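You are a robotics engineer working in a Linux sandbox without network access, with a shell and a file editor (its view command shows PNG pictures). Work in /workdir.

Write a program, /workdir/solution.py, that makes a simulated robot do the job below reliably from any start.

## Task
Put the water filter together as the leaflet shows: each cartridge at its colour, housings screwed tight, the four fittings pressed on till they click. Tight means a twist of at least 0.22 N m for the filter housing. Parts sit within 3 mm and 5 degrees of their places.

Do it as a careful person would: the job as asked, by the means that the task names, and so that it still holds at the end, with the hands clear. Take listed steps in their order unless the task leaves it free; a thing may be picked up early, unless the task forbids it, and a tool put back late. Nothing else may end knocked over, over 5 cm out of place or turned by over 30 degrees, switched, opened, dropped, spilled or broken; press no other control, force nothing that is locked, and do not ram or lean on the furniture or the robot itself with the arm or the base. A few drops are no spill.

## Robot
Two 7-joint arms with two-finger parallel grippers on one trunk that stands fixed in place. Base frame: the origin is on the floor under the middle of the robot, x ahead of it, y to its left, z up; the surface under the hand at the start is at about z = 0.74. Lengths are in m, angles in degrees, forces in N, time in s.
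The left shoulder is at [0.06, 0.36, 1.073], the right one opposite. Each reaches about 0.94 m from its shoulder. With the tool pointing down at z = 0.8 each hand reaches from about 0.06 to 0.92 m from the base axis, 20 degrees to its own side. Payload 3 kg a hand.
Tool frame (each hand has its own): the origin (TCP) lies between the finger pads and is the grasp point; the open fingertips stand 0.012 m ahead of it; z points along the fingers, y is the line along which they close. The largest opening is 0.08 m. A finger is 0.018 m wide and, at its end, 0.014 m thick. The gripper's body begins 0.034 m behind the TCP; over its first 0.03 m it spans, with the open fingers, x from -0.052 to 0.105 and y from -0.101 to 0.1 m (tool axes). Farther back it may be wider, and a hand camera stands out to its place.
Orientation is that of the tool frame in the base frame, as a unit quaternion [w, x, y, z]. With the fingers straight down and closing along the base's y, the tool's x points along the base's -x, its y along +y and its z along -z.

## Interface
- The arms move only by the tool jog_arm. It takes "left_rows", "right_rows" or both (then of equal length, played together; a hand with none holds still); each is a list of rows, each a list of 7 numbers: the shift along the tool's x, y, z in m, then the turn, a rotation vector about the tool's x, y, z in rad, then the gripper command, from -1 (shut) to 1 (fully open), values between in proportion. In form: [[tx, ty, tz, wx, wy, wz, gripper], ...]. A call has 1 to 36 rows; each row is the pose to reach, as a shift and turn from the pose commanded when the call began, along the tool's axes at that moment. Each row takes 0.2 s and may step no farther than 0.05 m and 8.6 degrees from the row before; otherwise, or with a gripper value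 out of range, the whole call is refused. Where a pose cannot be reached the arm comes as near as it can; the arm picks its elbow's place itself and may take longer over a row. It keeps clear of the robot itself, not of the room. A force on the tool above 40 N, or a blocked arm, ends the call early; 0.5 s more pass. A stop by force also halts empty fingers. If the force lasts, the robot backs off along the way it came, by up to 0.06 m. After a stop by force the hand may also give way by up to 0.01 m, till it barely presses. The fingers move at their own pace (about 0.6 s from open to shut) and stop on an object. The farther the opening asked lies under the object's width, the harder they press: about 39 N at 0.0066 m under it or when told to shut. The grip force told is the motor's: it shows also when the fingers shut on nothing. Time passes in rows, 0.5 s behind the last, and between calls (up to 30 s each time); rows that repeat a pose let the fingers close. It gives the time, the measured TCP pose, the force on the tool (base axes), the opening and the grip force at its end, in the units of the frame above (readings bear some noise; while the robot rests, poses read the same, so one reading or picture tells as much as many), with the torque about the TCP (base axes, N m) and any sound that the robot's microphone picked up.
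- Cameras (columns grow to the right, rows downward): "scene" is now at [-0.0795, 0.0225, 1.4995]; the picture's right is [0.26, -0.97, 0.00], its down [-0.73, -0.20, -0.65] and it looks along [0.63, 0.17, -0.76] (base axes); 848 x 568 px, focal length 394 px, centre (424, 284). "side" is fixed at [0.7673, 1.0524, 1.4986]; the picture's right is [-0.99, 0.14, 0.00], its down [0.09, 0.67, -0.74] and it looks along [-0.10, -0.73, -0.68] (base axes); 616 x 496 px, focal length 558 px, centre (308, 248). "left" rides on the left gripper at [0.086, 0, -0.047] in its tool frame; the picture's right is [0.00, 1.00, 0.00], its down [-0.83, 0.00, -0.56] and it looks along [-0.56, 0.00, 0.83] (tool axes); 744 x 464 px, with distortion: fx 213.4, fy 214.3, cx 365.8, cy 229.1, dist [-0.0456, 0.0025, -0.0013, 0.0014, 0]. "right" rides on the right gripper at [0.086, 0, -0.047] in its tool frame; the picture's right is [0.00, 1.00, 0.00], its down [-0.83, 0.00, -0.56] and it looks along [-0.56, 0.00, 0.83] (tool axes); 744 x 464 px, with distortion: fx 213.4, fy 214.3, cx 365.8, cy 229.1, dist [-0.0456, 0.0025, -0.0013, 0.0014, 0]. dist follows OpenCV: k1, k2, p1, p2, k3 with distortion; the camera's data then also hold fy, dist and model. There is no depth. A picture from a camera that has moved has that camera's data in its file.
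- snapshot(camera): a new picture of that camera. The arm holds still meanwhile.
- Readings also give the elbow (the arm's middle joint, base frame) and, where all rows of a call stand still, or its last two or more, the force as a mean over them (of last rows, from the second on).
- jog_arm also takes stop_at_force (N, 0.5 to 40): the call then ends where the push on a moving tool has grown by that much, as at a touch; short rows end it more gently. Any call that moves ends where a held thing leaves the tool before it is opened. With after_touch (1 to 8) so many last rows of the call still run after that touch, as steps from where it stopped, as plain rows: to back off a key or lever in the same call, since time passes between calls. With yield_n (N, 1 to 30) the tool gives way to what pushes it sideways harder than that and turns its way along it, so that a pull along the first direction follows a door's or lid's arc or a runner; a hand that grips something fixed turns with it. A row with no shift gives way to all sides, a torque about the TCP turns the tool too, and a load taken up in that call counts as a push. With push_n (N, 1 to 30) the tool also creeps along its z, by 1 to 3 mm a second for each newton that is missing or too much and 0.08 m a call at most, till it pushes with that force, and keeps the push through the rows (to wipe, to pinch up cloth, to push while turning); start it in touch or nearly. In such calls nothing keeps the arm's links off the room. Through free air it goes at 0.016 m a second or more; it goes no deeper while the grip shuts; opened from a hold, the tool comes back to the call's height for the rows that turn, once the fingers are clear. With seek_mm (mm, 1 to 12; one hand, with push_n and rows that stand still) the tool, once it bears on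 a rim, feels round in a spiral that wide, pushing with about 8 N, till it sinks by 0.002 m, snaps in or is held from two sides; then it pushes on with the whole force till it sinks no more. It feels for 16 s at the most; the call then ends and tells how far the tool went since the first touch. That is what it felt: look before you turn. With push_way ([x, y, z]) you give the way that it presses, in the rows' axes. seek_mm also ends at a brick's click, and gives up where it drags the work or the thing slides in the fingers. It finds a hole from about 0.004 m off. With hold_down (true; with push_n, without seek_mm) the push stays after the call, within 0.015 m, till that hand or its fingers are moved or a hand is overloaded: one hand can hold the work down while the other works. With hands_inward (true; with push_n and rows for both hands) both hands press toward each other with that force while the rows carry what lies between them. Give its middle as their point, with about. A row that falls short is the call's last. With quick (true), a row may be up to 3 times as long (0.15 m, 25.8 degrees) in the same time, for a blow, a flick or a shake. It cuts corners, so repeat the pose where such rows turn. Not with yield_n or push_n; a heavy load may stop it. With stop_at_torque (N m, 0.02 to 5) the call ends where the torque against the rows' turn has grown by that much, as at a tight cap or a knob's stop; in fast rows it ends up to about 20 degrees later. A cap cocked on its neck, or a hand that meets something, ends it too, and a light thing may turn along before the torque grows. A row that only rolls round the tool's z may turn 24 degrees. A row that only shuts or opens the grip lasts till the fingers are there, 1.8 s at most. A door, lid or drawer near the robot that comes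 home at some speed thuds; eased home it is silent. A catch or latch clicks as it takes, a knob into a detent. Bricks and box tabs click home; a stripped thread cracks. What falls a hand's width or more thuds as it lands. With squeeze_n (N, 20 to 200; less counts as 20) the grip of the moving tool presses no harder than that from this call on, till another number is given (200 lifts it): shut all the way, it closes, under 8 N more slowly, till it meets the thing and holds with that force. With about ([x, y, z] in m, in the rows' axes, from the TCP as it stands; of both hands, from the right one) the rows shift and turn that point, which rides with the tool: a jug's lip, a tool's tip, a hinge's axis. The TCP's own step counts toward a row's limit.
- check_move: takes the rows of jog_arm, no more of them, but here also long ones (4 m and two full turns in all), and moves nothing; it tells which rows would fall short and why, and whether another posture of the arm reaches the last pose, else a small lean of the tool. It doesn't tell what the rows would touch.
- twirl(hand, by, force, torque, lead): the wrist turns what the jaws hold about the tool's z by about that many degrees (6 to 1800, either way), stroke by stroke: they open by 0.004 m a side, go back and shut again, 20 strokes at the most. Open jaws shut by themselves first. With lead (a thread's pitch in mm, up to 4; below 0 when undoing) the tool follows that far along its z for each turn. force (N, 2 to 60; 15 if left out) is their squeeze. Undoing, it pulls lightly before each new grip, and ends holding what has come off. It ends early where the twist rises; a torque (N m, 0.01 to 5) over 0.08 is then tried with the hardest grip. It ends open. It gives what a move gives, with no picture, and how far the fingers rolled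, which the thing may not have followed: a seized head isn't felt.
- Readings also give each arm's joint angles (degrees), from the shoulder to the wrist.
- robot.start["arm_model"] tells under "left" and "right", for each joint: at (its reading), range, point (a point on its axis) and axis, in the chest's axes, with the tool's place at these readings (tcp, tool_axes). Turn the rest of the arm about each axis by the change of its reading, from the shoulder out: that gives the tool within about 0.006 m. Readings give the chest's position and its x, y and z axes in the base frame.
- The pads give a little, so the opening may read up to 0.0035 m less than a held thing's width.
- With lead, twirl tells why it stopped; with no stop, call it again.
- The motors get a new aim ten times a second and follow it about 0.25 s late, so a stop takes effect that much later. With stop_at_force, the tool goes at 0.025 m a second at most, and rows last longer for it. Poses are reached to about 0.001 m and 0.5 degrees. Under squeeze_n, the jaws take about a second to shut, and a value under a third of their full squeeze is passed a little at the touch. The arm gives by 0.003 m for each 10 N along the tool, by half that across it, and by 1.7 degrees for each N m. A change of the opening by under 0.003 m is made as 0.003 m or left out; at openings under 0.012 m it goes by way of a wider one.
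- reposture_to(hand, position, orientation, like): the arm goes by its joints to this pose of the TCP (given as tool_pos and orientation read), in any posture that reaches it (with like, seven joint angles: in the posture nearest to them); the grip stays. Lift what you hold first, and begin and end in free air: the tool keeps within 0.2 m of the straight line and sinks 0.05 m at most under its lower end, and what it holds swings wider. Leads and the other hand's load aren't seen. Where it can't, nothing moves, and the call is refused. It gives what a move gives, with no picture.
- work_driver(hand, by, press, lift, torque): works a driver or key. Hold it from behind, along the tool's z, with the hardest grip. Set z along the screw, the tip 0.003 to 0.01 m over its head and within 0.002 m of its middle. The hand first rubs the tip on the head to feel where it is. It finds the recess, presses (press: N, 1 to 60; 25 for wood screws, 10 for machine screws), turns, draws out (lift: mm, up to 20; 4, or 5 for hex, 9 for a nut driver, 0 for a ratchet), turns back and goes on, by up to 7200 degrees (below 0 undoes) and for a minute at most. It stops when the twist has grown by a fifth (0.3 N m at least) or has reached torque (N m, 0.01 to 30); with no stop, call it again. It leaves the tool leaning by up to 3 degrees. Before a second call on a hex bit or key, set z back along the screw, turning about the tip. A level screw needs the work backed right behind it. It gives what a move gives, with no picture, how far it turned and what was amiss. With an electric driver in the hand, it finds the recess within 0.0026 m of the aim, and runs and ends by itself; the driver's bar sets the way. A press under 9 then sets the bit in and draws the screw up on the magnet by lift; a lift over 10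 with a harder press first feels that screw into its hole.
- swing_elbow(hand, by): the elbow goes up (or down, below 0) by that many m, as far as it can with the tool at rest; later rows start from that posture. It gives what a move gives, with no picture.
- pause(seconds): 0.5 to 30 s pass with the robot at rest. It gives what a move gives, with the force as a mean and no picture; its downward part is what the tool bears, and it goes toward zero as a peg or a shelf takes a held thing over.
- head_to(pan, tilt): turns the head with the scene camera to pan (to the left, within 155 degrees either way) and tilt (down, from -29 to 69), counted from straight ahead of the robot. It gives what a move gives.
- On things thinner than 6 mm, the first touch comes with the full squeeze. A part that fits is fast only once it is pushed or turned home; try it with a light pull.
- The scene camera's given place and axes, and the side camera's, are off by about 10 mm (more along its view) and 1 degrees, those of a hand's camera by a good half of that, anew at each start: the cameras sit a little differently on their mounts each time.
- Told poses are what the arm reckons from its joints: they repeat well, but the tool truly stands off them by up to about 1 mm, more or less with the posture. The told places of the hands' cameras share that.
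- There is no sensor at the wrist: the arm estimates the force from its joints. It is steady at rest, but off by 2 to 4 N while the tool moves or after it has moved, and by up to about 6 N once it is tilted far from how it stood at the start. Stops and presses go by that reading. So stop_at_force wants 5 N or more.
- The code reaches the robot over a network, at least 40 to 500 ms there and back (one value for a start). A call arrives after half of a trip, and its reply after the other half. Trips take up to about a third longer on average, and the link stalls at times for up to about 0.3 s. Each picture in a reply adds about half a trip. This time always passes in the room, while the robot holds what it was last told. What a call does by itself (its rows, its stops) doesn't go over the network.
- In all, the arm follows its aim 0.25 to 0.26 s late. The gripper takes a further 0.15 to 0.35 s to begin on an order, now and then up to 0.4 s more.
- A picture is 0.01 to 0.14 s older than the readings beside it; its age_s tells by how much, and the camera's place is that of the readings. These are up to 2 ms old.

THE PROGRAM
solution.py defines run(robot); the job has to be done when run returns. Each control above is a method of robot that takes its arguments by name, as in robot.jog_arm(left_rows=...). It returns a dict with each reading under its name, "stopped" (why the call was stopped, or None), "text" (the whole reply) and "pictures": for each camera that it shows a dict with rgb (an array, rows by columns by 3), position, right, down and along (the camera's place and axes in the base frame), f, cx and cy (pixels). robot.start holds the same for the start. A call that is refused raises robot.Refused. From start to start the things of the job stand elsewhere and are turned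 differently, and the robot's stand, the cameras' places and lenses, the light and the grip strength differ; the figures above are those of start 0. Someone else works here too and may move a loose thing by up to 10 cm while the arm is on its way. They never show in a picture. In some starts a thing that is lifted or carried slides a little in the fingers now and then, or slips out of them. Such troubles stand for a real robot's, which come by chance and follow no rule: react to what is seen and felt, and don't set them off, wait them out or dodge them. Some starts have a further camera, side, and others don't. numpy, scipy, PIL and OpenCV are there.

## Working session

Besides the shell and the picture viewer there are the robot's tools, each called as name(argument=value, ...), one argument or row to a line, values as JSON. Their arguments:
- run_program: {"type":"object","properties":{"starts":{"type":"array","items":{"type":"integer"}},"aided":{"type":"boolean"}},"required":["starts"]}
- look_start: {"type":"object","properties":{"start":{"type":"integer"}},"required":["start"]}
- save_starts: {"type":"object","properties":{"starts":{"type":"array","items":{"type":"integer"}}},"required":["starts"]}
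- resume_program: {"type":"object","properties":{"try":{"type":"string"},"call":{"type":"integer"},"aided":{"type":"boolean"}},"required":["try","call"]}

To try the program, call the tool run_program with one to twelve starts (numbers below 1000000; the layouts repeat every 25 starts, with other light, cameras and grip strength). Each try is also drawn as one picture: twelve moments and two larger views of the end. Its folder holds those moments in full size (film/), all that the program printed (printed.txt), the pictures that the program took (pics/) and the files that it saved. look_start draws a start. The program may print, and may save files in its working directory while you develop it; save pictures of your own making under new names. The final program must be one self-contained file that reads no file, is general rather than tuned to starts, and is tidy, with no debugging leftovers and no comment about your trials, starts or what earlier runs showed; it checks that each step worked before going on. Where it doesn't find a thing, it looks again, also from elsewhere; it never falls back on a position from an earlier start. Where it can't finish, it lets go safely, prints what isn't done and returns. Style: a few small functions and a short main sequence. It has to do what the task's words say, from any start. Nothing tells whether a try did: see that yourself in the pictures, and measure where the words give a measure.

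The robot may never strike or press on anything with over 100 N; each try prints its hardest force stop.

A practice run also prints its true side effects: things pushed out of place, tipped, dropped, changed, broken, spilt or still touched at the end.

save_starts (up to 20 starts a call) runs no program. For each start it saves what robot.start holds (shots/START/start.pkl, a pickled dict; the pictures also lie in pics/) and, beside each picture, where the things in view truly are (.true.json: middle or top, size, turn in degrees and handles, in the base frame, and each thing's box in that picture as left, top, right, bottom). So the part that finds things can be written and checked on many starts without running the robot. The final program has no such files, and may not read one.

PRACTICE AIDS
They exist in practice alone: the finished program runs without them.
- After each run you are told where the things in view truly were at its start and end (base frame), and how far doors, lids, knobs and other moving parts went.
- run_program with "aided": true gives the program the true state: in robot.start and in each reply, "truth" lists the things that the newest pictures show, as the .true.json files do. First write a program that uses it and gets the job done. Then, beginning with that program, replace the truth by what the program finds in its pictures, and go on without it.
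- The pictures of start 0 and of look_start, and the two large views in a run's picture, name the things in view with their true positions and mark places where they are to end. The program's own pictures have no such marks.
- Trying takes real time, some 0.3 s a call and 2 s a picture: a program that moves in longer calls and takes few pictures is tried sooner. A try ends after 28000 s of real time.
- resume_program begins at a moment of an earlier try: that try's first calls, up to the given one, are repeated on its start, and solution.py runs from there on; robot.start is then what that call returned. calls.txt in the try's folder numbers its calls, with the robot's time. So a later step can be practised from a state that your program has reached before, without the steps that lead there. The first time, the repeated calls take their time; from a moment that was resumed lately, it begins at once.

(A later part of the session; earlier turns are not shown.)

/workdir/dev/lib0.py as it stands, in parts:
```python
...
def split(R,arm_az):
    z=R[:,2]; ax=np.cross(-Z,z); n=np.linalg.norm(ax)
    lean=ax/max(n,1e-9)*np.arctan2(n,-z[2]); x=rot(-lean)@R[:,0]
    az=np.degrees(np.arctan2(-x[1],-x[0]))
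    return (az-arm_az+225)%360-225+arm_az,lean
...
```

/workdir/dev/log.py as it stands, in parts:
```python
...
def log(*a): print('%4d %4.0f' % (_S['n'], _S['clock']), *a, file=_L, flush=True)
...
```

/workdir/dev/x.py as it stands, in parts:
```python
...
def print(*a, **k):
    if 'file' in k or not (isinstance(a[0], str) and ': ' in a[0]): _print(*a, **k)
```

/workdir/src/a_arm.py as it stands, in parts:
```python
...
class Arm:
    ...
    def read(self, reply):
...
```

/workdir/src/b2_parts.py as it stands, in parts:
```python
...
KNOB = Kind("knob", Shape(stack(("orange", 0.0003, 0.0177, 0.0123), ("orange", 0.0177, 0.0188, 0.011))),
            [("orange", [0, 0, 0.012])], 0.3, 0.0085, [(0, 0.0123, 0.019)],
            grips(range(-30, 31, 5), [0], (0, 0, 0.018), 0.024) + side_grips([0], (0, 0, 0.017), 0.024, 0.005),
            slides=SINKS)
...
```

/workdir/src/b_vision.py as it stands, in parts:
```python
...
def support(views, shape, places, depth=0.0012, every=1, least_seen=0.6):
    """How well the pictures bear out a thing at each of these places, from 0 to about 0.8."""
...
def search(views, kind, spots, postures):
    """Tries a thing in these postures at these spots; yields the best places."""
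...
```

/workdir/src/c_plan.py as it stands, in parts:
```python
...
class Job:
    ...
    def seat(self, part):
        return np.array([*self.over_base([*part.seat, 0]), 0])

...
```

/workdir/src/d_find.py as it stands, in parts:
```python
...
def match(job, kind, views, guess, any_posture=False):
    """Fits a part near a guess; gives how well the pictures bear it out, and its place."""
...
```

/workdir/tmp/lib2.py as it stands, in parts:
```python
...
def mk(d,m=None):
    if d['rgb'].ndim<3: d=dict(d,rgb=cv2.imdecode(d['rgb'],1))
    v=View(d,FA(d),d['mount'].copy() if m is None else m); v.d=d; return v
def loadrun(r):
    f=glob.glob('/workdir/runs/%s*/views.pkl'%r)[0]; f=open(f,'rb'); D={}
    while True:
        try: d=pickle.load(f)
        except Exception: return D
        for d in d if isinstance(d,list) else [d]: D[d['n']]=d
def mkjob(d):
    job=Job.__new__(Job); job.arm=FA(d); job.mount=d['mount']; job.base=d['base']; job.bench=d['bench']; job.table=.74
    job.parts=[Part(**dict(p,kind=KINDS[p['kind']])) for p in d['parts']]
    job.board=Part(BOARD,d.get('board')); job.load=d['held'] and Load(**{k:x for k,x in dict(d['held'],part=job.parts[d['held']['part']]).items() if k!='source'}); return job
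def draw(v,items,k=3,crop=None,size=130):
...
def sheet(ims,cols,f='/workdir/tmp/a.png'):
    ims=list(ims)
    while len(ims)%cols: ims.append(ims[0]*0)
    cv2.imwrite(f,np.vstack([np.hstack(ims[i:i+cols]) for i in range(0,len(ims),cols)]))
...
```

```bash
cd /workdir; cat src/e_steps.py
```

```text
# ---------------------------------------------------------------- taking and putting

# Offsets (ahead, sideways) at which a seat is felt for; a part is known less well along the jaws than between them.
FEELERS = sorted(itertools.product(np.arange(-5, 6) * 0.0015, np.arange(-2, 3) * 0.0013),
                 key=lambda offset: np.hypot(offset[0], 1.7 * offset[1]))


def approach(job, part):
    """Comes down over a part, looking on the way; searches or plans anew if it is not where it was."""
    for _ in range(5):
        known, searched = part.place, part.lost
        if part.lost and part.touched:
            hunt(job, part)
        elif part.lost:
            survey(job, [])  # its neighbours may have been moved with it
        sure = searched and np.linalg.norm((part.place - known)[:3]) < 0.004
        way, known = plan(job, part), part.place
        job.arm.jaws = (way.grip[5] + part.kind.play) / 0.04 - 1
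        for height in (0.11, 0.045):
            travel(job, lifted(way.pick(part), height))
            view = job.look()
            seen = follow(job, part, view) or sure
            shift = np.linalg.norm((part.place - known)[:4] * [1, 1, 1, 0.0005])
            part.lost = not seen or (shift > 0.02 and not part.touched)
            if part.lost or shift > 0.008:
                break
            for other in job.loose(part):
                if height > 0.1 and not other.kind.rest and np.linalg.norm((other.place - known)[:2]) < 0.2:
                    follow(job, other, view)
        else:
            return way
    raise Trouble("it does not stay in one place")


def take(job, part, way):
    """Grips a part and lifts it clear."""
    arm, pose = job.arm, way.pick(part)
    arm.go(lifted(pose, 0.035))
    if arm.move(lifted(pose, 0.004), speed=0.025, stop_at_force=8):
        arm.move(lifted(pose, -0.003 * (part.kind is SEAL)), speed=0.006, stop_at_force=8)
    if arm.position[2] > pose[2] + 0.0025:
        raise Trouble("the fingers met something")
    origin, axes = in_hand(way.grip)
    origin += (pose[:3] - arm.position) @ arm.axes * [1, 0, 1]
    if abs(arm.grip(0, squeeze_n=20 if part.kind is SEAL else 200) - way.grip[5]) > 0.003:
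        raise Trouble("the grip missed")
    part.place = part.kind.spun(part.place, way.pick_turn)
    job.load, part.touched = Load(part, origin, axes, arm.width), True
    arm.go(lifted(pose, 0.02), speed=0.03)


def align(job, part, way):
    """Carries the load low to the front of the base, then over where it goes; gives the pose that it has there."""
    def goal():
        return job.load.pose_for(way.put(job, part))

    def settled():
        view = job.look()
        if way.spot is not None and part.kind.stemmed:
            sight(job, job.board, [uncovered(job, view)], [job.board.place])
        return sight_load(job, view) & (not on_base or view.eye[2] < job.base[2] + 0.04 or sight_base(job, view))

    on_base = way.put(job, part)[2] > job.base[2] - 0.001
    if on_base and part.kind is not SEAL:
        porch = goal() + [*(0.1 - part.seat[1]) * heading(job.base[3] + 90), 0, 0]
        porch[2] = safe_heights(job, porch[None])[0]
        travel(job, porch)
        settled()
    for _ in range(5):
        travel(job, lifted(goal(), 0.014 + (part.kind.entry if way.spot is None else 0.014) * (part.kind is not SEAL)))
        if settled():
            return goal()
    raise Trouble("it does not come into line")


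def press(arm, pose, force, speed=0.008):
    """Pushes down on a pose till the force is there; gives the height that is left over it."""
    arm.move(lifted(pose, -0.004 - force / 1500), speed=speed, stop_at_force=force)
    if not arm.stopped:
        arm.go(lifted(pose, 0.002))
    elif "force" not in arm.stopped:
        raise Trouble(arm.stopped)
    return arm.position[2] - pose[2]


def feel_in(arm, home, force, slack):
    """Lowers the load till it is within the slack of home, trying round the spot where it meets a rim."""
    for ahead, side in FEELERS:
        pose = home + np.r_[ahead * heading(home[3]) + side * heading(home[3] + 90), 0, 0]
        arm.go(lifted(pose, 0.019), speed=0.05)
        if press(arm, pose, force, 0.012) < slack:
            return pose
        arm.go(lifted(arm.pose, 0.019 + home[2] - arm.position[2]), speed=0.05)
    raise Trouble("it does not go in")


def let_go(job, play=RELEASE, rise=0.04):
    job.arm.grip(job.arm.width + play)
    if job.load:
        job.load.part.place, job.load = job.load.place(job.arm), None
    job.arm.go(lifted(job.arm.pose, rise), speed=0.08)


def set_down(job, place):
    """Lowers the load to a place where it stands or lies by itself, and lets it go."""
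    part = job.load.part
    feel_in(job.arm, job.load.pose_for(place), 8, 0.008 if part.kind.stemmed and upright(place) else 0.02)
    let_go(job, 0.01)
    part.place = place


def back_off(job, part):
    """After a mishap: puts back what the hand still holds, or lets go and rises, and the part has to be found anew."""
    arm, load = job.arm, job.load
    if load and "left the tool" not in (arm.stopped or "") and arm.width > 0.002:
        with contextlib.suppress(Trouble):
            arm.go(lifted(arm.pose, 0.02), speed=0.05)
            travel(job, lifted(load.pose_for(part.place), 0.03))
            return set_down(job, part.place)
    part.lost = True
    with contextlib.suppress(Trouble):
        let_go(job, 0.01 + (max(load.width - arm.width, 0) if load else 0), 0.06)


# ---------------------------------------------------------------- the leaflet's steps

def sight_seal(job, part):
    """How the seal lies on its collar."""
    job.arm.go(job.over_base([*part.seat[:2], 0.046, -90, 0]))
    view = job.look()
    sight_base(job, view)
    views, seat = [view.without(view.fingers)], job.seat(part)
    places = [refine(views, SEAL.shape, seat + [0, 0, height, 0, 0, 0], [0.004, 0.004, 0.004, 0, 10, 10],
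                     (12, 8, 6, 4, 2, 1.5, 1.5)) for height in (0.002, 0.012)]
    scores = support(views, SEAL.shape, places)
    place = places[scores.argmax()]
    if scores.max() < 0.15 or np.linalg.norm((place - seat)[:2]) > 0.01:
        raise Trouble("it is not on its collar")
    return place


def fit_seal(job, part, home):
    """Lays the seal on its collar, levels it and strips it down with the fingertips."""
    arm = job.arm
    arm.move(home, speed=0.012, stop_at_force=8)
    let_go(job, SEAL.play, 0.025)
    arm.jaws = 0.042 / 0.04 - 1
    ring = sight_seal(job, part)
    for _ in range(4):
        turn = wrapped(2 * (bearing(ring[4:]) - job.base[3] + 90)) / 2 * (tilt_of(ring) > 3)
        pose = job.over_base([*part.seat[:2], 0.0163, np.clip(turn, -58, 58) - 90, 0])
        for width, height in ((0.042, 0.01), (0.051, 0)):
            arm.go(lifted(pose, 0.028))
            arm.grip(width)
            left = press(arm, lifted(pose, height), 32, 0.01)
        arm.go(lifted(pose, 0.028))
        ring = sight_seal(job, part)
        if left < 0.0018 and ring[2] < job.seat(part)[2] + 0.002 and tilt_of(ring) < 4:
            return
    raise Trouble("it does not go down the collar")


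def fit_cartridge(job, part, home):
    feel_in(job.arm, home, 32, 0.004)
    let_go(job, 0.01)


def fit_housing(job, part, home):
    job.arm.move(lifted(home, 0.02), speed=0.025, stop_at_force=8)
    feel_in(job.arm, home, 8, 0.0135)
    let_go(job, 0.013, 0.012)


def stroke(job, part, spin):
    """Turns a housing on as far as the hand can between its neighbours; True if it is too tight to turn."""
    arm, start = job.arm, job.over_base([*part.seat[:2], 0.096, -32, 0])
    arm.grip(0.068)
    arm.go(start, spin=110, quick=True)
    if abs(arm.grip(0) - HOUSING.grips[0][5]) > 0.003:
        raise Trouble("the grip missed")
    arm.move(arm.pose - [0, 0, 0, 116, 0], spin=spin, push_n=10, stop_at_torque=0.5)
    return bool(arm.stopped) and wrapped(start[3] - arm.pose[3]) < 6


def tighten(job, part):
    """Screws a housing down till the twist is there. One that has missed its thread is drawn up till that catches."""
    job.arm.grip(0.068)
    travel(job, job.over_base([*part.seat[:2], 0.1, -32, 0]))
    tight = any(stroke(job, part, 100 if count < 6 else 28) for count in range(12))
    if not tight:
        job.arm.move(lifted(job.arm.pose, 0.012), speed=0.004, stop_at_force=8)
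    elif not part.seat[0]:
        draw_nearer(job)
    let_go(job, 0.012, 0.04 if tight else 0.012)
    return tight


def draw_nearer(job):
    """Slides the base a little towards the shoulder by its middle housing: fitting the elbow takes a long reach."""
    arm = job.arm
    arm.grip(0.068)
    arm.go(job.over_base([0, 0, 0.085, -90, 0]))
    arm.grip(0)
    shift = 0.028 * heading(bearing(arm.shoulder - job.base[:3]))
    arm.go(arm.pose + [*shift, 0, 0], speed=0.02)
    arm.go(arm.pose - [*shift / 28, 0, 0])
    job.base = job.base + [*shift * 26 / 28, 0, 0, 0]


def fit_fitting(job, part, home):
    """Presses a fitting in till it clicks; where the fingers come down too far for that, it grips higher."""
    arm = job.arm
    arm.clicked = False
    pose = feel_in(arm, home, 8, 0.008)
    outward = np.r_[heading(bearing(pose[:3] - arm.shoulder)), 0, 0]
    for slants in ((0.0015, 0), (0.0015, 0.003), (0.0015, -0.0015)):
        for slant in slants:
            press(arm, pose + slant * outward, 33)
            if arm.clicked:
                return let_go(job)
        arm.grip(arm.width + RELEASE)
        arm.go(lifted(pose, arm.position[2] - pose[2] + 0.004))
        arm.grip(0)
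    raise Trouble("it does not click")


FITTERS = {SEAL: fit_seal, HOUSING: fit_housing, **dict.fromkeys(CARTRIDGES.values(), fit_cartridge),
           **dict.fromkeys(FITTINGS, fit_fitting)}


def face_base(job, part):
    """Looks from the front where the base now stands."""
    travel(job, job.over_base([0.8 * part.seat[0], 0.07, 0.15, -90, 0]))
    view = job.look()
    sight_base(job, view)
    return view


def confirm(job, part):
    """Whether the part is seen in its seat, from the front or else from other sides."""
    views = itertools.chain([face_base(job, part)], views_round(job, job.seat(part), 0.21, 2))
    return any(match(job, part.kind, [view], job.seat(part))[0] > part.kind.least for view in views)


def bring(job, part):
    """Carries a part to its seat, or to a place on the way there; True once it sits in its seat."""
    way = approach(job, part)
    take(job, part, way)
    home = align(job, part, way)
    if way.spot is not None:
        return set_down(job, way.put(job, part))
    FITTERS[part.kind](job, part, home)
    part.fitted = True
    if part.kind not in (SEAL, HOUSING) and not confirm(job, part):
        part.fitted = False
        raise Trouble("it is not in its seat")
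    return True


def persist(job, step, part):
    """Repeats a step till it has worked, and backs off after each mishap."""
    for _ in range(8):
        try:
            if step(job, part):
                return
        except Trouble as trouble:
            print(f"{part.kind.name}: {trouble}")
            back_off(job, part)
            face_base(job, part)
    raise Trouble(f"the {part.kind.name} could not be fitted")


def install(job, part):
    persist(job, bring, part)
    if part.kind is HOUSING:
        persist(job, tighten, part)
        face_base(job, part)
    part.done = True


def in_order(job):
    """The parts step by step, each with its seat; within a step, those in front go first."""
    for step in map(list, LEAFLET):
        while step:
            kinds, front = [kind for kind, _ in step], placed(np.array([-0.1, 0.3, 0]), job.base)
            part = min((part for part in job.parts if part.kind in kinds and not part.seat),
                       key=lambda part: np.linalg.norm(part.place[:3] - front))
            _, part.seat = step.pop(kinds.index(part.kind))
            yield part


def run(robot):
    other, job = Arm(robot, "right"), Job(robot)
    try:
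        other.move(lifted(other.pose, 0.08))
        other.move(np.array([0.35, -0.4, 1.15, 0, 0]))
        survey(job, calibrate(job))
        for part in in_order(job):
            install(job, part)
    except Trouble as trouble:
        print(f"Stopped: {trouble}. Not done:", ", ".join(part.kind.name for part in job.parts if not part.done))
    with contextlib.suppress(Trouble):
        travel(job, OVERVIEWS[0])
```

```bash
cd /workdir; cat dev/log.py dev/drop.py dev/x.py; cat tmp/lib2.py tmp/pic.py tmp/sum.py tmp/mkres.py; cat lg.sh lf.sh
```

```text
# ================= development logging (not part of the final program)
import pickle, functools, traceback, time
np.set_printoptions(precision=4, suppress=True, linewidth=200)
_L = open('log.txt', 'w'); _V = open('views.pkl', 'wb'); _S = dict(n=0, snaps=[], truth=None, job=None, clock=0, seen={}, part=None)
def log(*a): print('%4d %4.0f' % (_S['n'], _S['clock']), *a, file=_L, flush=True)
def r3(x, k=3): return np.round(np.asarray(x, float), k).tolist()
def pl(p): return '[%.4f %.4f %.4f %.0f %.0f %.0f]' % tuple(p)
class _R:
    def __init__(s, r): s.r, s.start, s.Refused = r, r.start, r.Refused
    def __getattr__(s, k):
        def f(**kw):
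            o = getattr(s.r, k)(**kw); _S['n'] += 1; _S['clock'] = o.get('clock', _S['clock']); _S['last'] = o
            h = [l for l in o.get('text', '').splitlines() if l.startswith('heard')]
            st = (o.get('stopped') or '').split('hand): ')[-1]
            if h or (st and not ('stop_at_force' in kw and 'changed' in st) and 'torque' not in st): log('  !!', {a: b for a, b in kw.items() if 'rows' not in a}, st[:40], h, r3(o.get('left_tool_pos', [])), o.get('left_ft_force'), o.get('left_gripper_width'))
            return o
        return f
NAMES = {'seal': 'housing seal', 'housing': 'filter housing', 'yellow cartridge': 'sediment', 'black cartridge': 'carbon', 'green cartridge': 'mineral', 'base': 'filter base'}
CEN = {'elbow': [.0055, 0, .018], 'spout': [.0165, 0, .054], 'base': [-.004, 0, -.009], 'seal': [0, 0, 0], 'housing': [0, 0, .054], 'stopper': [0, 0, .0135], 'knob': [0, 0, .0095]}
def true_of(kind, p):
    T = [t for t in _S['truth'] or [] if NAMES.get(kind.name, kind.name) in t['name']]
    if not T: return ''
    c = placed(np.array(CEN.get(kind.name, [0, 0, .045])), p)
    t = min(T, key=lambda t: np.linalg.norm(t['centre'] - c))
    return 'err %s%s tilt %s' % (r3((c - t['centre']) * 1000, 1), ' yaw %.1f' % wrapped(p[3] - t['yaw'] - (180 if kind is BASE else 270)) if kind.keyed else '', t['tilt'])
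_look = Job.look
def _look2(job):
    v = _look(job); o = _S['last']; _S['job'] = job; _S['truth'] = o.get('truth'); v.n = _S['n']; P = _S['part']
    pickle.dump(dict(o['pictures']['left'], rgb=cv2.imencode('.png', o['pictures']['left']['rgb'])[1], board=job.board.place, n=_S['n'], tool=(job.arm.position, job.arm.axes), w=job.arm.width, truth=o.get('truth'), mount=job.mount.copy(), base=job.base, bench=job.bench, part=P and P.kind.name,
                            place=P and P.place, load=job.load.place(job.arm) if job.load else None,
                            parts=[dict(vars(p), kind=p.kind.name) for p in job.parts], held=job.load and dict(vars(job.load), part=job.parts.index(job.load.part))), _V); _V.flush()
    for t in o.get('truth') or []:
        old = _S['seen'].setdefault(t['name'], [])
        if not any(np.linalg.norm(np.array(t['centre']) - c) < .004 for c in old):
            if len(old) >= (3 if 'housing' in t['name'] else 1) and not (P and P.touched and not P.lost and NAMES.get(P.kind.name, P.kind.name) in t['name']):
                log('MOVED', t['name'], t['centre'], t['yaw'], t['tilt'], 'from', min(old, key=lambda c: np.linalg.norm(np.array(t['centre']) - c)))
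            old.append(t['centre'])
    return v
Job.look = _look2
def wrap(name, after=None, before=None):
    f = globals()[name]
    @functools.wraps(f)
    def g(*a, **k):
        if before: before(*a, **k)
        t = time.process_time(); r = f(*a, **k); _S['dt'] = time.process_time() - t
        if after: after(r, *a, **k)
        return r
    globals()[name] = g
    for k in FITTERS:
        if FITTERS[k] is f: FITTERS[k] = g
def _sup(views, kind, p, **k): return r3([support([v.without(v.fingers)], kind.shape_at(p), p, **k)[0] for v in views][-3:], 2)
wrap('calibrate', lambda r, job: log('calibrated', job.mount, pl(job.base), true_of(BASE, job.base), _sup(r, BASE, job.base)))
def _sight(r, job, part, views, guesses, any_posture=False):
    p = part.place if r else guesses[0] if len(guesses) else None
    if p is None: return log('  sight', part.kind.name, 'NONE')
    if part.kind.rest or part is _S['part'] or not r or not _S['part']: log('  sight', part.kind.name, 'ok' if r else 'NO', pl(p), _sup(views, part.kind, p), true_of(part.kind, p) if part.kind is not BOARD else '')
wrap('sight', _sight)
wrap('follow_spout', lambda r, job, part, v, port: log('  spout', r, port, pl(part.place), _sup([v], SPOUT, part.place), true_of(SPOUT, part.place)))
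wrap('confirm', lambda r, job, part: log('  confirm', r, true_of(part.kind, job.seat(part))))
wrap('sight_base', lambda r, job, v: log('  base', 'ok' if r else 'SHIFTED', r3(job.base[:4], 4), _sup([uncovered(job, v)], BASE, job.base, least_seen=.3), true_of(BASE, job.base)))
wrap('plan', lambda r, job, part: log('  plan', r3(r.grip), 'pick', r3(r.pick(part)[3:], 0), r.spot is not None and pl(r.spot), 'swing %.0f' % r.pick_turn if part.kind.keyed else '', '%.0fs' % _S['dt']))
wrap('press', lambda r, arm, pose, force, *a: log('  press', force, 'left %.1f' % (r * 1000)))
wrap('feel_in', lambda r, arm, home, *a: np.abs(r - home).max() > 1e-5 and log('  felt at', r3([1000 * (r - home)[:3] @ heading(home[3] + t) for t in (0, 90)], 1)))
wrap('survey', None, lambda *a: log('SURVEY'))
wrap('take', lambda r, job, part, way: log('  taken', job.load.width, job.arm.width, 'dz %.1f' % (1000 * (job.load.origin - in_hand(way.grip)[0])[2])))
wrap('tighten', lambda r, *a: log('  tight', r, _S.pop('turn', 0)))
wrap('sight_seal', lambda r, job, part: log('  ring', r3((r - job.seat(part))[:3] * 1000, 1), r3(r[4:], 0), true_of(SEAL, r)))
wrap('sight_load', lambda r, job, v: log('  load', 'ok' if r else 'SLID', _S['before'], job.arm.width, '' if r else pl(job.load.place(job.arm)) + true_of(job.load.part.kind, job.load.place(job.arm))),
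     lambda job, v: _S.update(before=(r3(support([v], job.load.part.kind.shape, job.load.place(job.arm), least_seen=.4), 2), true_of(job.load.part.kind, job.load.place(job.arm)))))
wrap('hunt', lambda r, job, part: log('  found', pl(part.place), '%.0fs' % _S['dt']), lambda job, part: log('HUNT', part.kind.name))
wrap('back_off', None, lambda job, part: log('TROUBLE', traceback.format_exc().splitlines()[-1][:70]))
wrap('find_base', None, lambda job: log('FIND BASE'))
wrap('install', None, lambda job, part: (_S.update(part=part), log('=====', part.kind.name, part.seat)))
_install = install
def install(job, part):
    if part.kind.name.split()[-1] in SKIP: return
    try: _install(job, part)
    except Trouble as t: log('GIVEN UP', t); print(part.kind.name, t); part.lost = True; GO_ON or _raise(t)
SKIP = (); GO_ON = False
def _raise(t): raise t
_move = Arm.move
def _move2(arm, *g, **k):
    a = arm.pose; r = _move(arm, *g, **k)
    if 'push_n' in k: _S['turn'] = round(_S.get('turn', 0) + wrapped(a[3] - arm.pose[3]))
    if 'push_n' in k and (k['spin'] < 50 or not r): log('  stroke %.1f z %.4f' % (wrapped(a[3] - arm.pose[3]), arm.position[2]), r, _S['last']['left_ft_torque'][2])
    return r
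Arm.move = _move2
_run = run
def restore(robot, d):
    job = Job(robot); job.mount[:] = d['mount']; job.base, job.bench = np.array(d['base']), np.array(d['bench']); job.board.place = None if d.get('board') is None else np.array(d['board']); K = {k.name: k for k, _ in sum(LEAFLET,[])}
    job.parts = [Part(**{k: K[x] if k == 'kind' else np.array(x) if k in ('place', 'home') and x is not None else x for k, x in p.items()}) for p in d['parts']]
    if d['held']: job.load = Load(**{k: job.parts[x] if k == 'part' else x if k == 'width' else np.array(x) for k, x in d['held'].items()})
    job.arm.jaws = -1 if d['held'] else job.arm.width / .04 - 1
    return job
def run(robot):
    try: _run(_R(robot))
    except Exception: log(traceback.format_exc()); print(traceback.format_exc()[-200:])
    if _S['job']: print('fitted', sum(p.fitted for p in _S['job'].parts))


# ---- dev only: lets parts fall on purpose to try the recovery
_rng = None; _align = align; _play = Arm.play
def align(job, part, way):
    global _rng
    _rng = _rng or np.random.default_rng(int(abs(job.bench[0]) * 1e7) + SEED)
    if not hasattr(part, 'dropped'):
        part.dropped = _rng.random() < DROP.get(part.kind.name.split()[-1], 0)
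        _S['drop'] = int(_rng.integers(1, 30 if part.kind is SEAL else 45)) if part.dropped else None
    try: r = _align(job, part, way)
    except Trouble: _S['drop'] = None; raise
    if _S.get('drop'): _S['drop'] = 1; job.arm.go(job.arm.pose)
    return r
def _play2(arm, poses, **k):
    n = _S.get('drop')
    if n and n > len(poses): _S['drop'] = n - len(poses)
    elif n:
        _S['drop'] = None; poses = (list(poses) + [poses[-1]] * 4)[:n + 4]
        rows = [arm.row(p) for p in poses]
        for row in rows[n - 1:]: row[6] = (arm.width + .012) / .04 - 1
        arm.read(arm.robot.jog_arm(left_rows=rows)); arm.aim, arm.aim_axes = arm.position, arm.axes
        _play(arm, [arm.pose]); log('DROPPED at', r3(arm.position)); arm.stopped = 'emulated: left the tool'; return
    _play(arm, poses, **k)
Arm.play = _play2
GO_ON = True; SEED = 1
DROP = {'seal': .6, 'cartridge': .45, 'housing': .45, 'stopper': .5, 'elbow': .35, 'knob': .5, 'spout': .5}
_print = print
def print(*a, **k):
    if 'file' in k or not (isinstance(a[0], str) and ': ' in a[0]): _print(*a, **k)
import pickle,glob,time,sys,os,json
os.environ['OPENBLAS_NUM_THREADS']='1'
exec(''.join(open(f).read() for f in sorted(glob.glob('/workdir/src/*.py'),key=lambda f:f.replace('b2','bz'))))
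np.set_printoptions(precision=4,suppress=True,linewidth=170)
KINDS={k.name:k for k,_ in sum(LEAFLET,[])}
class FA:
    def __init__(s,d): s.position,s.axes=d['tool']; s.width=d['w']; s.shoulder=np.array([.06,.36,1.073]); s.aim,s.aim_axes=s.position,s.axes
    unwound=Arm.unwound; pose=Arm.pose
def mk(d,m=None):
    if d['rgb'].ndim<3: d=dict(d,rgb=cv2.imdecode(d['rgb'],1))
    v=View(d,FA(d),d['mount'].copy() if m is None else m); v.d=d; return v
def loadrun(r):
    f=glob.glob('/workdir/runs/%s*/views.pkl'%r)[0]; f=open(f,'rb'); D={}
    while True:
        try: d=pickle.load(f)
        except Exception: return D
        for d in d if isinstance(d,list) else [d]: D[d['n']]=d
def mkjob(d):
    job=Job.__new__(Job); job.arm=FA(d); job.mount=d['mount']; job.base=d['base']; job.bench=d['bench']; job.table=.74
    job.parts=[Part(**dict(p,kind=KINDS[p['kind']])) for p in d['parts']]
    job.board=Part(BOARD,d.get('board')); job.load=d['held'] and Load(**{k:x for k,x in dict(d['held'],part=job.parts[d['held']['part']]).items() if k!='source'}); return job
def draw(v,items,k=3,crop=None,size=130):
    im=cv2.resize((v.rgb*(.6+.4*v.free[...,None])).astype(np.uint8)[...,::-1],None,fx=k,fy=k,interpolation=cv2.INTER_CUBIC)
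    for o,p in items:
        e,pt=o.outline((v.eye-p[:3])@place_axes(p)); e=placed(e,p); mid,inw=v.normals(e); f,ok=v.trace(e,pt,1.5)
        for q,n,g in zip(mid,inw,ok):
            P=lambda q:tuple(np.round((q+.5)*k-.5).astype(int).clip(-9999,9999).tolist())
            cv2.circle(im,P(q),1,(0,255,0) if g.any() else (255,0,255),-1)
    if crop is not None:
        c=(v.pixels(np.array(crop))*k).astype(int); s=int(size*k)//2; im=np.pad(im,((s,s),(s,s),(0,0))); c=np.clip(c,0,np.array(im.shape[1::-1])-2*s); im=im[c[1]:c[1]+2*s,c[0]:c[0]+2*s]
    return im[::-1,::-1].copy()
def sheet(ims,cols,f='/workdir/tmp/a.png'):
    ims=list(ims)
    while len(ims)%cols: ims.append(ims[0]*0)
    cv2.imwrite(f,np.vstack([np.hstack(ims[i:i+cols]) for i in range(0,len(ims),cols)]))
def layout(s):
    T={}
    for f in glob.glob(f'/workdir/shots/{s}/pics/*.true.json'):
        for t in json.load(open(f))['things']: T[(t['name'],tuple(t['centre']))]=t
    T=list(T.values()); job=Job.__new__(Job); job.arm=FA(dict(tool=(np.array([.5,.4,1.]),tool_axes(np.zeros(5))),w=.08)); job.table=.74; job.load=None
    b=[t for t in T if t['name']=='filter base'][0]; job.base=job.bench=np.array([*(b['centre'][:2]+.004*heading(b['yaw']+180)[:2]),.774,b['yaw']+180,0,0])
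    N={'seal':'housing seal','housing':'filter housing','yellow cartridge':'sediment','black cartridge':'carbon','green cartridge':'mineral'}
    job.parts=[]
    for k,_ in sum(LEAFLET,[]):
        t=[t for t in T if N.get(k.name,k.name) in t['name']][0]; T.remove(t); yaw=wrapped(t['yaw']+270) if k.keyed else 0
        p=np.array([*(t['centre'][:2]-{'elbow':.0055,'spout':.0165}.get(k.name,0)*heading(yaw)[:2]),.74+k.rest,yaw,0,0]); p=k.standing(p,[yaw])[0]; p[:2]-=.0056*heading(yaw)[:2]*(k is SPOUT); job.parts.append(Part(k,p,p))
    st,el=[q.place for q in job.parts if q.kind in(STOPPER,ELBOW)]; job.board=Part(BOARD,np.r_[(st+el)[:2]/2,.748,bearing(el-st),0,0])
    return job
import os,glob
from PIL import Image
def g(run,n):
    """picture of my call number n"""
    d=glob.glob(f'/workdir/runs/{run}*')[0]
    snaps=[int(l.split()[0]) for l in open(d+'/calls.txt') if 'snapshot' in l]
    files=sorted((f for f in os.listdir(d+'/pics') if f.endswith('_left.png') and not f.startswith('000')),key=lambda f:int(f.split('_')[0]))
    return Image.open(d+'/pics/'+files[snaps.index(n)]).convert('RGB')
def grid(ims,cols,f='/workdir/tmp/a.png',box=None,k=1):
    ims=[im.rotate(180) for im in ims]
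    if box: ims=[im.crop(box) for im in ims]
    ims=[im.resize((int(im.width*k),int(im.height*k)),Image.BICUBIC) for im in ims]
    w,h=ims[0].size; W=Image.new('RGB',(w*cols,h*((len(ims)+cols-1)//cols)))
    for i,im in enumerate(ims): W.paste(im,((i%cols)*w,(i//cols)*h))
    W.save(f)
import sys,glob,re,itertools
for d in sorted(glob.glob('/workdir/runs/%s*'%sys.argv[1])):
    print('##',d.split('/')[-1]); secs=[]
    for l in open(d+'/log.txt'):
        if '=====' in l: secs.append([l])
        elif secs: secs[-1].append(l)
    for s in secs:
        ev=[]
        for l in s:
            if 'DROPPED' in l: ev.append('DROP')
            elif 'TROUBLE' in l and 'emulated' not in l: ev.append(re.sub(r'stopped in row \d+ \(left hand\): |the |it ','',l.split('Trouble: ')[-1].strip())[:22])
            elif '  found' in l: ev.append('f(z%s t%.0f)'%(l.split('[')[1].split()[2][2:5],sum(float(x)**2 for x in l.split('[')[1].split(']')[0].split()[4:])**.5))
            elif 'GIVEN' in l: ev.append('XXX')
            elif 'SLID' in l and len(sys.argv)>2: ev.append('slid')
            elif 'SURVEY' in l: ev.append('survey')
            elif 'Error' in l: ev.append(l.strip()[:80])
        if ev:
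            out=[]; 
            for e in ev:
                if e in out[-3:] and len(out)>4: continue
                out.append(e)
            print(' ',s[0].split()[0],s[0].split('===== ')[1].split()[0],'|',', '.join(out[:9]+out[9:][-1:]), '(%d)'%len(ev))
"""mkres.py RUN N -> dev/state.py holding the job state at snapshot N"""
import sys,pickle,glob,numpy as np
exec(open('/workdir/tmp/lib2.py').read()); D=loadrun(sys.argv[1])
d=D[int(sys.argv[2])]
def cv(x):
    if isinstance(x,np.ndarray): return x.tolist()
    if isinstance(x,dict): return {k:cv(v) for k,v in x.items()}
    if isinstance(x,(list,tuple)): return [cv(v) for v in x]
    if isinstance(x,np.generic): return x.item()
    return x
open('/workdir/dev/state.py','w').write('\nSTATE = %r\n'%cv({k:d.get(k) for k in('mount','base','bench','parts','held','board')}))
#!/bin/bash
sed -E 's/np.int64//g; s/, / /g; s/ +/ /g; s/stop_at_//; s/cartridge/cart/' /workdir/runs/$1*/log.txt | cut -c1-${2:-150}
#!/bin/bash
# condensed log from a section on: lf.sh RUN PATTERN [width]
./lg.sh $1 ${3:-160} | awk -v p="$2" '$0~p{f=1} f' | awk '/ press 8/{if(s=="") s=$1" press8:"; s=s" "$NF; next} {if(s!=""){print s}; s=""; print} END{if(s!="")print s}' | grep -v 'MOVED.*board'
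```

```bash
cd /workdir; ls runs | tail -16; python tmp/sum.py 038
```

```text
035_start14
036_start14
037_start0
037_start23
037_start30
037_start36
037_start7
037_start9
038_start26
038_start27
038_start28
038_start33
038_start35
038_start37
038_start40
038_start42
## 038_start26
  51 seal | DROP, f(z787 t1), fingers met something, f(z787 t2), grip missed, f(z786 t1), f(z787 t1), XXX (16)
  273 seal | DROP, f(z787 t5), grip missed, f(z787 t2), hand finds no room, f(z787 t4), grip missed, f(z787 t2), hand finds no room, XXX (16)
  462 yellow | DROP, f(z779 t0) (2)
  524 green | DROP, f(z812 t132), hand finds no room, f(z812 t132), hand finds no room, f(z812 t131), XXX (16)
  668 black | DROP, f(z758 t91), hand finds no room, f(z758 t91), hand finds no room, f(z758 t90), XXX (16)
  812 housing | DROP, f(z778 t0) (2)
  917 housing | DROP, f(z763 t71), hand finds no room, f(z795 t109), hand finds no room, f(z794 t108), f(z762 t71), f(z796 t110), hand finds no room, XXX (17)
  1263 housing | DROP, f(z766 t89), hand finds no room, f(z768 t90), hand finds no room, f(z767 t90), f(z767 t89), f(z766 t89), hand finds no room, XXX (16)
  1436 elbow | DROP, f(z771 t6), does not stay in one p, f(z755 t73), hand finds no room, f(z742 t7), does not stay in one p, f(z744 t10), f(z744 t5), XXX (18)
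  1722 knob | DROP, f(z740 t0), is not in its seat, f(z780 t80), hand finds no room, f(z783 t95), fingers met something, f(z740 t0), is not in its seat, XXX (14)
  1938 spout | survey, f(z754 t83), hand finds no room, survey, f(z751 t83), f(z748 t78), hand finds no room, survey, f(z748 t77), XXX (25)
## 038_start27
  82 seal | DROP, f(z751 t18) (2)
  143 yellow | DROP, f(z774 t0) (2)
  325 housing | DROP, f(z788 t0) (2)
  433 housing | DROP, f(z740 t0) (2)
  545 stopper | DROP, f(z788 t69), sits askew in hand, f(z774 t0) (4)
  924 knob | DROP, f(z740 t0), is not in its seat, f(z786 t106), hand finds no room, f(z784 t88), f(z784 t89), f(z781 t96), hand finds no room, XXX (17)
  1183 spout | held thing left, f(z776 t6), does not come into lin, f(z776 t6), does not come into lin, XXX (11)
## 038_start28
  24 seal | DROP, f(z787 t5), grip missed, f(z788 t5), grip missed, f(z787 t4), f(z787 t5), f(z788 t5), grip missed, XXX (16)
  270 seal | DROP, f(z787 t5), grip missed, f(z787 t5), grip missed, f(z788 t5), XXX (16)
  483 yellow | DROP, f(z768 t99), hand finds no room, f(z773 t102), hand finds no room, is not in sight, f(z768 t98), f(z772 t102), hand finds no room, XXX (13)
  717 black | DROP, f(z740 t0) (2)
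  935 housing | DROP, f(z767 t91) (2)
  1101 stopper | DROP, f(z774 t0) (2)
  1170 elbow | fingers met something, f(z748 t0), fingers met something, f(z748 t0), fingers met something, f(z745 t1), f(z746 t2), f(z746 t1), fingers met something, XXX (14)
  1381 knob | DROP, f(z740 t0) (2)
  1442 spout | survey, f(z740 t0), survey, f(z759 t6), survey, f(z740 t0), does not stay in one p, f(z743 t3), survey, XXX (54)
## 038_start33
  112 yellow | DROP, f(z759 t90), hand finds no room, f(z759 t90), hand finds no room, f(z758 t90), XXX (16)
  282 green | does not go in, does not go in, does not go in, does not go in, f(z765 t88), hand finds no room, f(z764 t88), XXX (13)
  1357 housing | DROP, f(z740 t0) (2)
  1453 housing | DROP, f(z799 t72), f(z796 t72), f(z818 t88), f(z812 t88), hand finds no room, f(z797 t74), f(z837 t102), f(z811 t88), XXX (29)
  2072 stopper | DROP, f(z774 t0) (2)
  2172 knob | sits askew in hand, sits askew in hand, sits askew in hand, sits askew in hand, held thing left, f(z752 t83), hand finds no room, f(z756 t96), f(z755 t96), XXX (12)
  2338 spout | DROP, f(z759 t88), hand finds no room, f(z758 t2), f(z781 t103), f(z757 t1), f(z761 t89), hand finds no room, f(z756 t77), XXX (21)
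## 038_start35
  51 seal | DROP, f(z756 t14) (2)
  113 seal | DROP, f(z787 t1), fingers met something, f(z786 t0), fingers met something, f(z787 t1), XXX (16)
  324 yellow | DROP, f(z779 t0) (2)
  438 housing | survey (1)
  705 elbow | held thing left, f(z748 t0) (2)
  790 knob | is not in its seat, f(z783 t97), hand finds no room, f(z782 t78), hand finds no room, f(z784 t70), sits askew in hand, does not click, f(z784 t93), XXX (14)
  1076 spout | DROP, f(z748 t6), does not click, f(z768 t106), hand finds no room, f(z758 t88), f(z755 t4), f(z768 t105), hand finds no room, XXX (18)
## 038_start37
  23 seal | DROP, f(z748 t11) (2)
  84 seal | held thing left, f(z758 t0) (2)
  145 seal | DROP, f(z762 t47) (2)
  274 black | DROP, f(z758 t92), hand finds no room, f(z756 t89), hand finds no room, f(z759 t92), f(z757 t89), f(z758 t89), hand finds no room, XXX (16)
  417 housing | survey (1)
  646 stopper | DROP, f(z745 t3) (2)
  784 elbow | DROP, f(z753 t84), hand finds no room, f(z758 t110), hand finds no room, f(z753 t84), f(z754 t106), f(z759 t112), hand finds no room, XXX (16)
  926 knob | DROP, f(z740 t0) (2)
## 038_start40
  52 seal | DROP, f(z748 t12) (2)
  114 seal | DROP, f(z788 t4), grip missed, f(z788 t4), grip missed, XXX (16)
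  380 black | DROP, f(z784 t2) (2)
  664 stopper | DROP, f(z747 t89), hand finds no room, f(z744 t78), hand finds no room, f(z745 t77), f(z745 t79), f(z747 t89), hand finds no room, XXX (16)
  805 elbow | DROP, f(z748 t0) (2)
  892 spout | DROP, f(z749 t95), f(z776 t6), grip missed, f(z776 t6), XXX (13)
## 038_start42
  23 seal | DROP, f(z758 t0) (2)
  81 seal | DROP, f(z787 t2), fingers met something, f(z787 t2), grip missed, f(z788 t4), f(z787 t3), f(z787 t2), grip missed, XXX (16)
  357 black | DROP, f(z740 t0) (2)
  544 housing | survey (1)
  734 elbow | DROP, f(z768 t113), hand finds no room, f(z768 t113), hand finds no room, f(z768 t114), f(z768 t112), f(z767 t113), hand finds no room, XXX (16)
  906 spout | DROP, f(z776 t6) (2)
```

```bash
cd /workdir; grep -h "confirm" runs/037*/log.txt runs/038*/log.txt | awk '{print $3,$4}' | sort | uniq -c; ./lf.sh 038*26 "===== knob" 170 | head -50
```

```text
      4 confirm False
     66 confirm True
1722 3056 ===== knob [-0.162 0.0238 0 0]
1722 3056 plan [0.0 20.0 0.0 0.0 0.018 0.024] pick [-30.0 20.0] False 1s
1725 3060 sight knob ok [0.7210 0.5159 0.7485 0 0 0] [0.75] err [-0.0 0.9 -0.0] tilt 0
1727 3062 sight knob ok [0.7203 0.5166 0.7485 0 0 0] [0.83] err [-0.7 1.6 -0.0] tilt 0
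1732 3070 taken 0.0234 0.0234 dz -0.5
1734 3077 DROPPED at [0.483 0.232 0.781]
1734 3077 TROUBLE <run_path>.Trouble: emulated: left the tool
1740 3084 MOVED mineral cart [0.68 0.413 0.759] -55.0 90 from [0.685 0.425 0.778]
1740 3084 MOVED filter housing [0.321 0.14 0.768] -139.0 91 from [0.342 0.107 0.794]
1740 3084 MOVED filter housing [0.461 0.071 0.768] 44.0 91 from [0.511 0.077 0.794]
1740 3084 MOVED tap knob [0.486 0.22 0.75] -123.0 0 from [0.723 0.512 0.758]
1740 3084 base ok [0.6664 0.2808 0.774 48.1686] [0.5] err [-0.3 0.8 0.0] yaw 0.2 tilt 0
1740 3084 HUNT knob
1752 3102 sight knob ok [0.4859 0.2208 0.7400 0 0 0] [0.59 0.51 0.56] err [-0.1 0.8 -0.5] tilt 0
1752 3102 found [0.4859 0.2208 0.7400 0 0 0] 6s
1752 3102 plan [0.0 20.0 0.0 0.0 0.018 0.024] pick [-60.0 20.0] False 1s
1755 3112 sight knob ok [0.4866 0.2208 0.7400 0 0 0] [0.57] err [0.6 0.8 -0.5] tilt 0
1757 3113 sight knob ok [0.4867 0.2211 0.7400 0 0 0] [0.61] err [0.7 1.1 -0.5] tilt 0
1762 3121 taken 0.0238 0.0238 dz 0.3
1766 3125 load ok ([0.34] 'err [-0.2 -0.1 0.1] tilt 0') 0.0238 
1769 3128 load ok ([0.36] 'err [-0.0 -0.0 0.7] tilt 0') 0.0238 
1769 3128 base ok [0.6669 0.2805 0.774 48.2788] [0.33] err [0.2 0.5 0.0] yaw 0.3 tilt 0
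1771 press8: 12.2 1.7
1774 3136 felt at [-1.5 -0.0]
1775 3139 !! {'force': 33} the force on the tool changed by as much ['heard: snap'] [0.539 0.177 0.792] [-2.7 1.7 1.0] 0.0238
1775 3139 press 33 left 0.1
1781 3146 base ok [0.6663 0.2807 0.774 47.9609] [0.54] err [-0.3 0.7 0.0] yaw -0.0 tilt 0
1787 3153 confirm False err [0.2 0.3 -0.5] tilt 0
1787 3153 TROUBLE <run_path>.Trouble: it is not in its seat
1792 3160 base ok [0.6662 0.2806 0.774 47.9072] [0.53] err [-0.5 0.7 0.0] yaw -0.1 tilt 0
1792 3160 HUNT knob
1804 3178 sight knob ok [0.5455 0.1839 0.7800 240 70 -39] [0.51 0.34 0.28] err [1.0 -0.3 -2.4] tilt 0
1804 3178 found [0.5455 0.1839 0.7800 240 70 -39] 4s
1804 3178 TROUBLE <run_path>.Trouble: the hand finds no room
1809 3192 base ok [0.6659 0.2806 0.774 47.964] [0.55] err [-0.8 0.6 0.0] yaw -0.0 tilt 0
1809 3192 HUNT knob
1822 3210 sight knob ok [0.5437 0.1842 0.7830 248 88 -36] [0.33 0.42 0.24] err [0.2 -0.6 -1.8] tilt 0
1822 3210 found [0.5437 0.1842 0.7830 248 88 -36] 4s
1822 3210 plan [0.0 90.0 -0.005 0.0 0.017 0.024] pick [-111.0 -5.0] [0.3426 0.1205 0.7520 270 90 -0] 6s
1825 3221 sight knob NO [0.5437 0.1842 0.7830 248 88 -36] [0.23] err [0.2 -0.6 -1.8] tilt 0
1825 3221 sight knob NO [0.5397 0.1742 0.7830 248 88 -36] [0.21] err [-3.8 -10.6 -1.8] tilt 0
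1827 3222 sight knob ok [0.5440 0.1843 0.7830 248 88 -36] [0.47] err [0.5 -0.5 -1.8] tilt 0
1832 3230 !! {} ['heard: pop'] [0.537 0.169 0.806] [0.0 0.5 -1.2] 0.0238
1832 3230 taken 0.0238 0.0238 dz 1.0
1835 3236 !! {} ['heard: thud thud thud'] [0.342 0.104 0.786] [2.0 1.8 -2.6] 0.0238
1836 3236 MOVED filter housing [0.656 0.075 0.063] 93.0 92 from [0.461 0.071 0.768]
1836 3236 MOVED filter housing [0.413 0.025 0.768] -137.0 91 from [0.461 0.071 0.768]
1836 3236 load ok ([0.52] 'err [-0.4 -0.4 -1.9] tilt 6') 0.0238 
1838 press8: -3.2
1840 3243 plan [0.0 40.0 -0.005 0.0 0.017 0.024] pick [-90.0 -50.0] False 6s
```

```bash
cd /workdir; grep -H "confirm" runs/037*/log.txt runs/038*/log.txt | grep False; cat > tmp/k1.py <<'E'
exec(open('tmp/lib2.py').read())
import re
ims=[]
for r in ['037_start0','037_start7','037_start9','037_start23','037_start30','037_start36','038_start26','038_start27','038_start28','038_start35','038_start37','038_start40','038_start42']:
    D=loadrun(r); L=open(f'runs/{r}/log.txt').read().split('===== knob')
    if len(L)<2: continue
    m=re.search(r'\n *(\d+) +\d+ +confirm (\w+)',L[1].split('=====')[0])
    if not m: continue
    n=int(m.group(1)); ns=[k for k in D if k<=n][-(3 if m.group(2)=='False' else 1):]
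    for k in ns:
        d=D[k]; job=mkjob(d); part=[p for p in job.parts if p.kind is KNOB][0]; v=mk(d)
        s,p=match(job,KNOB,[v],job.seat(part)); print(r,k,m.group(2),round(s,2),(p-job.seat(part))[:3]*1000, support([v],KNOB.shape,job.seat(part)))
        ims.append(draw(v,[(KNOB.shape,p)],3,p[:3]+[0,0,.01],70))
sheet(ims,7)
E
python tmp/k1.py
```

```text
runs/038_start26/log.txt:1787 3153   confirm False err [0.2, 0.3, -0.5] tilt 0
runs/038_start26/log.txt:1899 3329   confirm False err [-1.4, -0.1, -0.5] tilt 0
runs/038_start27/log.txt: 987 1532   confirm False err [-0.3, -0.3, -0.5] tilt 0
runs/038_start35/log.txt: 837 1337   confirm False err [-0.7, -0.2, -0.5] tilt 0
037_start0 498 True 0.48 [ 0.0493 -0.0937  0.    ] [0.4795]
037_start7 611 True 0.37 [0.0733 0.1663 0.    ] [0.3902]
037_start23 522 True 0.34 [-0.4312  0.3916  0.    ] [0.3327]
037_start30 502 True 0.32 [-0.5611  0.4067  0.    ] [0.321]Traceback (most recent call last):
  File "/workdir/tmp/k1.py", line 11, in <module>
    d=D[k]; job=mkjob(d); part=[p for p in job.parts if p.kind is KNOB][0]; v=mk(d)
                ~~~~~^^^
  File "<string>", line 20, in mkjob
TypeError: Part.__init__() got an unexpected keyword argument 'dropped'
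```

```bash
cd /workdir; sed -i "s/job.parts=\[Part(\*\*dict(p,kind=KINDS\[p\['kind'\]\])) for p in d\['parts'\]\]/job.parts=[Part(**{k:x for k,x in dict(p,kind=KINDS[p['kind']]).items() if k in Part.__dataclass_fields__}) for p in d['parts']]/" tmp/lib2.py; python tmp/k1.py
```

```text
037_start0 498 True 0.48 [ 0.0493 -0.0937  0.    ] [0.4795]
037_start7 611 True 0.37 [0.0733 0.1663 0.    ] [0.3902]
037_start23 522 True 0.34 [-0.4312  0.3916  0.    ] [0.3327]
037_start30 502 True 0.32 [-0.5611  0.4067  0.    ] [0.321]
038_start26 1781 False 0.29 [-0.9114  1.1258  0.    ] [0.3358]
038_start26 1784 False 0.26 [-0.1828  0.3287  0.    ] [0.2625]
038_start26 1787 False 0.25 [0.7065 0.0129 0.    ] [0.2373]
038_start27 981 False 0.24 [-0.6454 -0.0406  0.    ] [0.2895]
038_start27 984 False 0.19 [-0.0397  0.1805  0.    ] [0.1915]
038_start27 987 False 0.26 [1.2202 0.9994 0.    ] [0.2315]
038_start28 1442 True 0.32 [0.5346 0.0209 0.    ] [0.3194]
038_start35 831 False 0.28 [-1.0525  0.9452  0.    ] [0.2855]
038_start35 834 False 0.25 [0.1023 0.0336 0.    ] [0.2726]
038_start35 837 False 0.22 [1.1361 0.0777 0.    ] [0.211]
038_start37 986 True 0.35 [ 0.0701 -0.2594  0.    ] [0.316]
038_start40 892 True 0.36 [-0.5437  0.8122  0.    ] [0.367]
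038_start42 906 True 0.4 [-0.2233 -0.034   0.    ] [0.3949]
```

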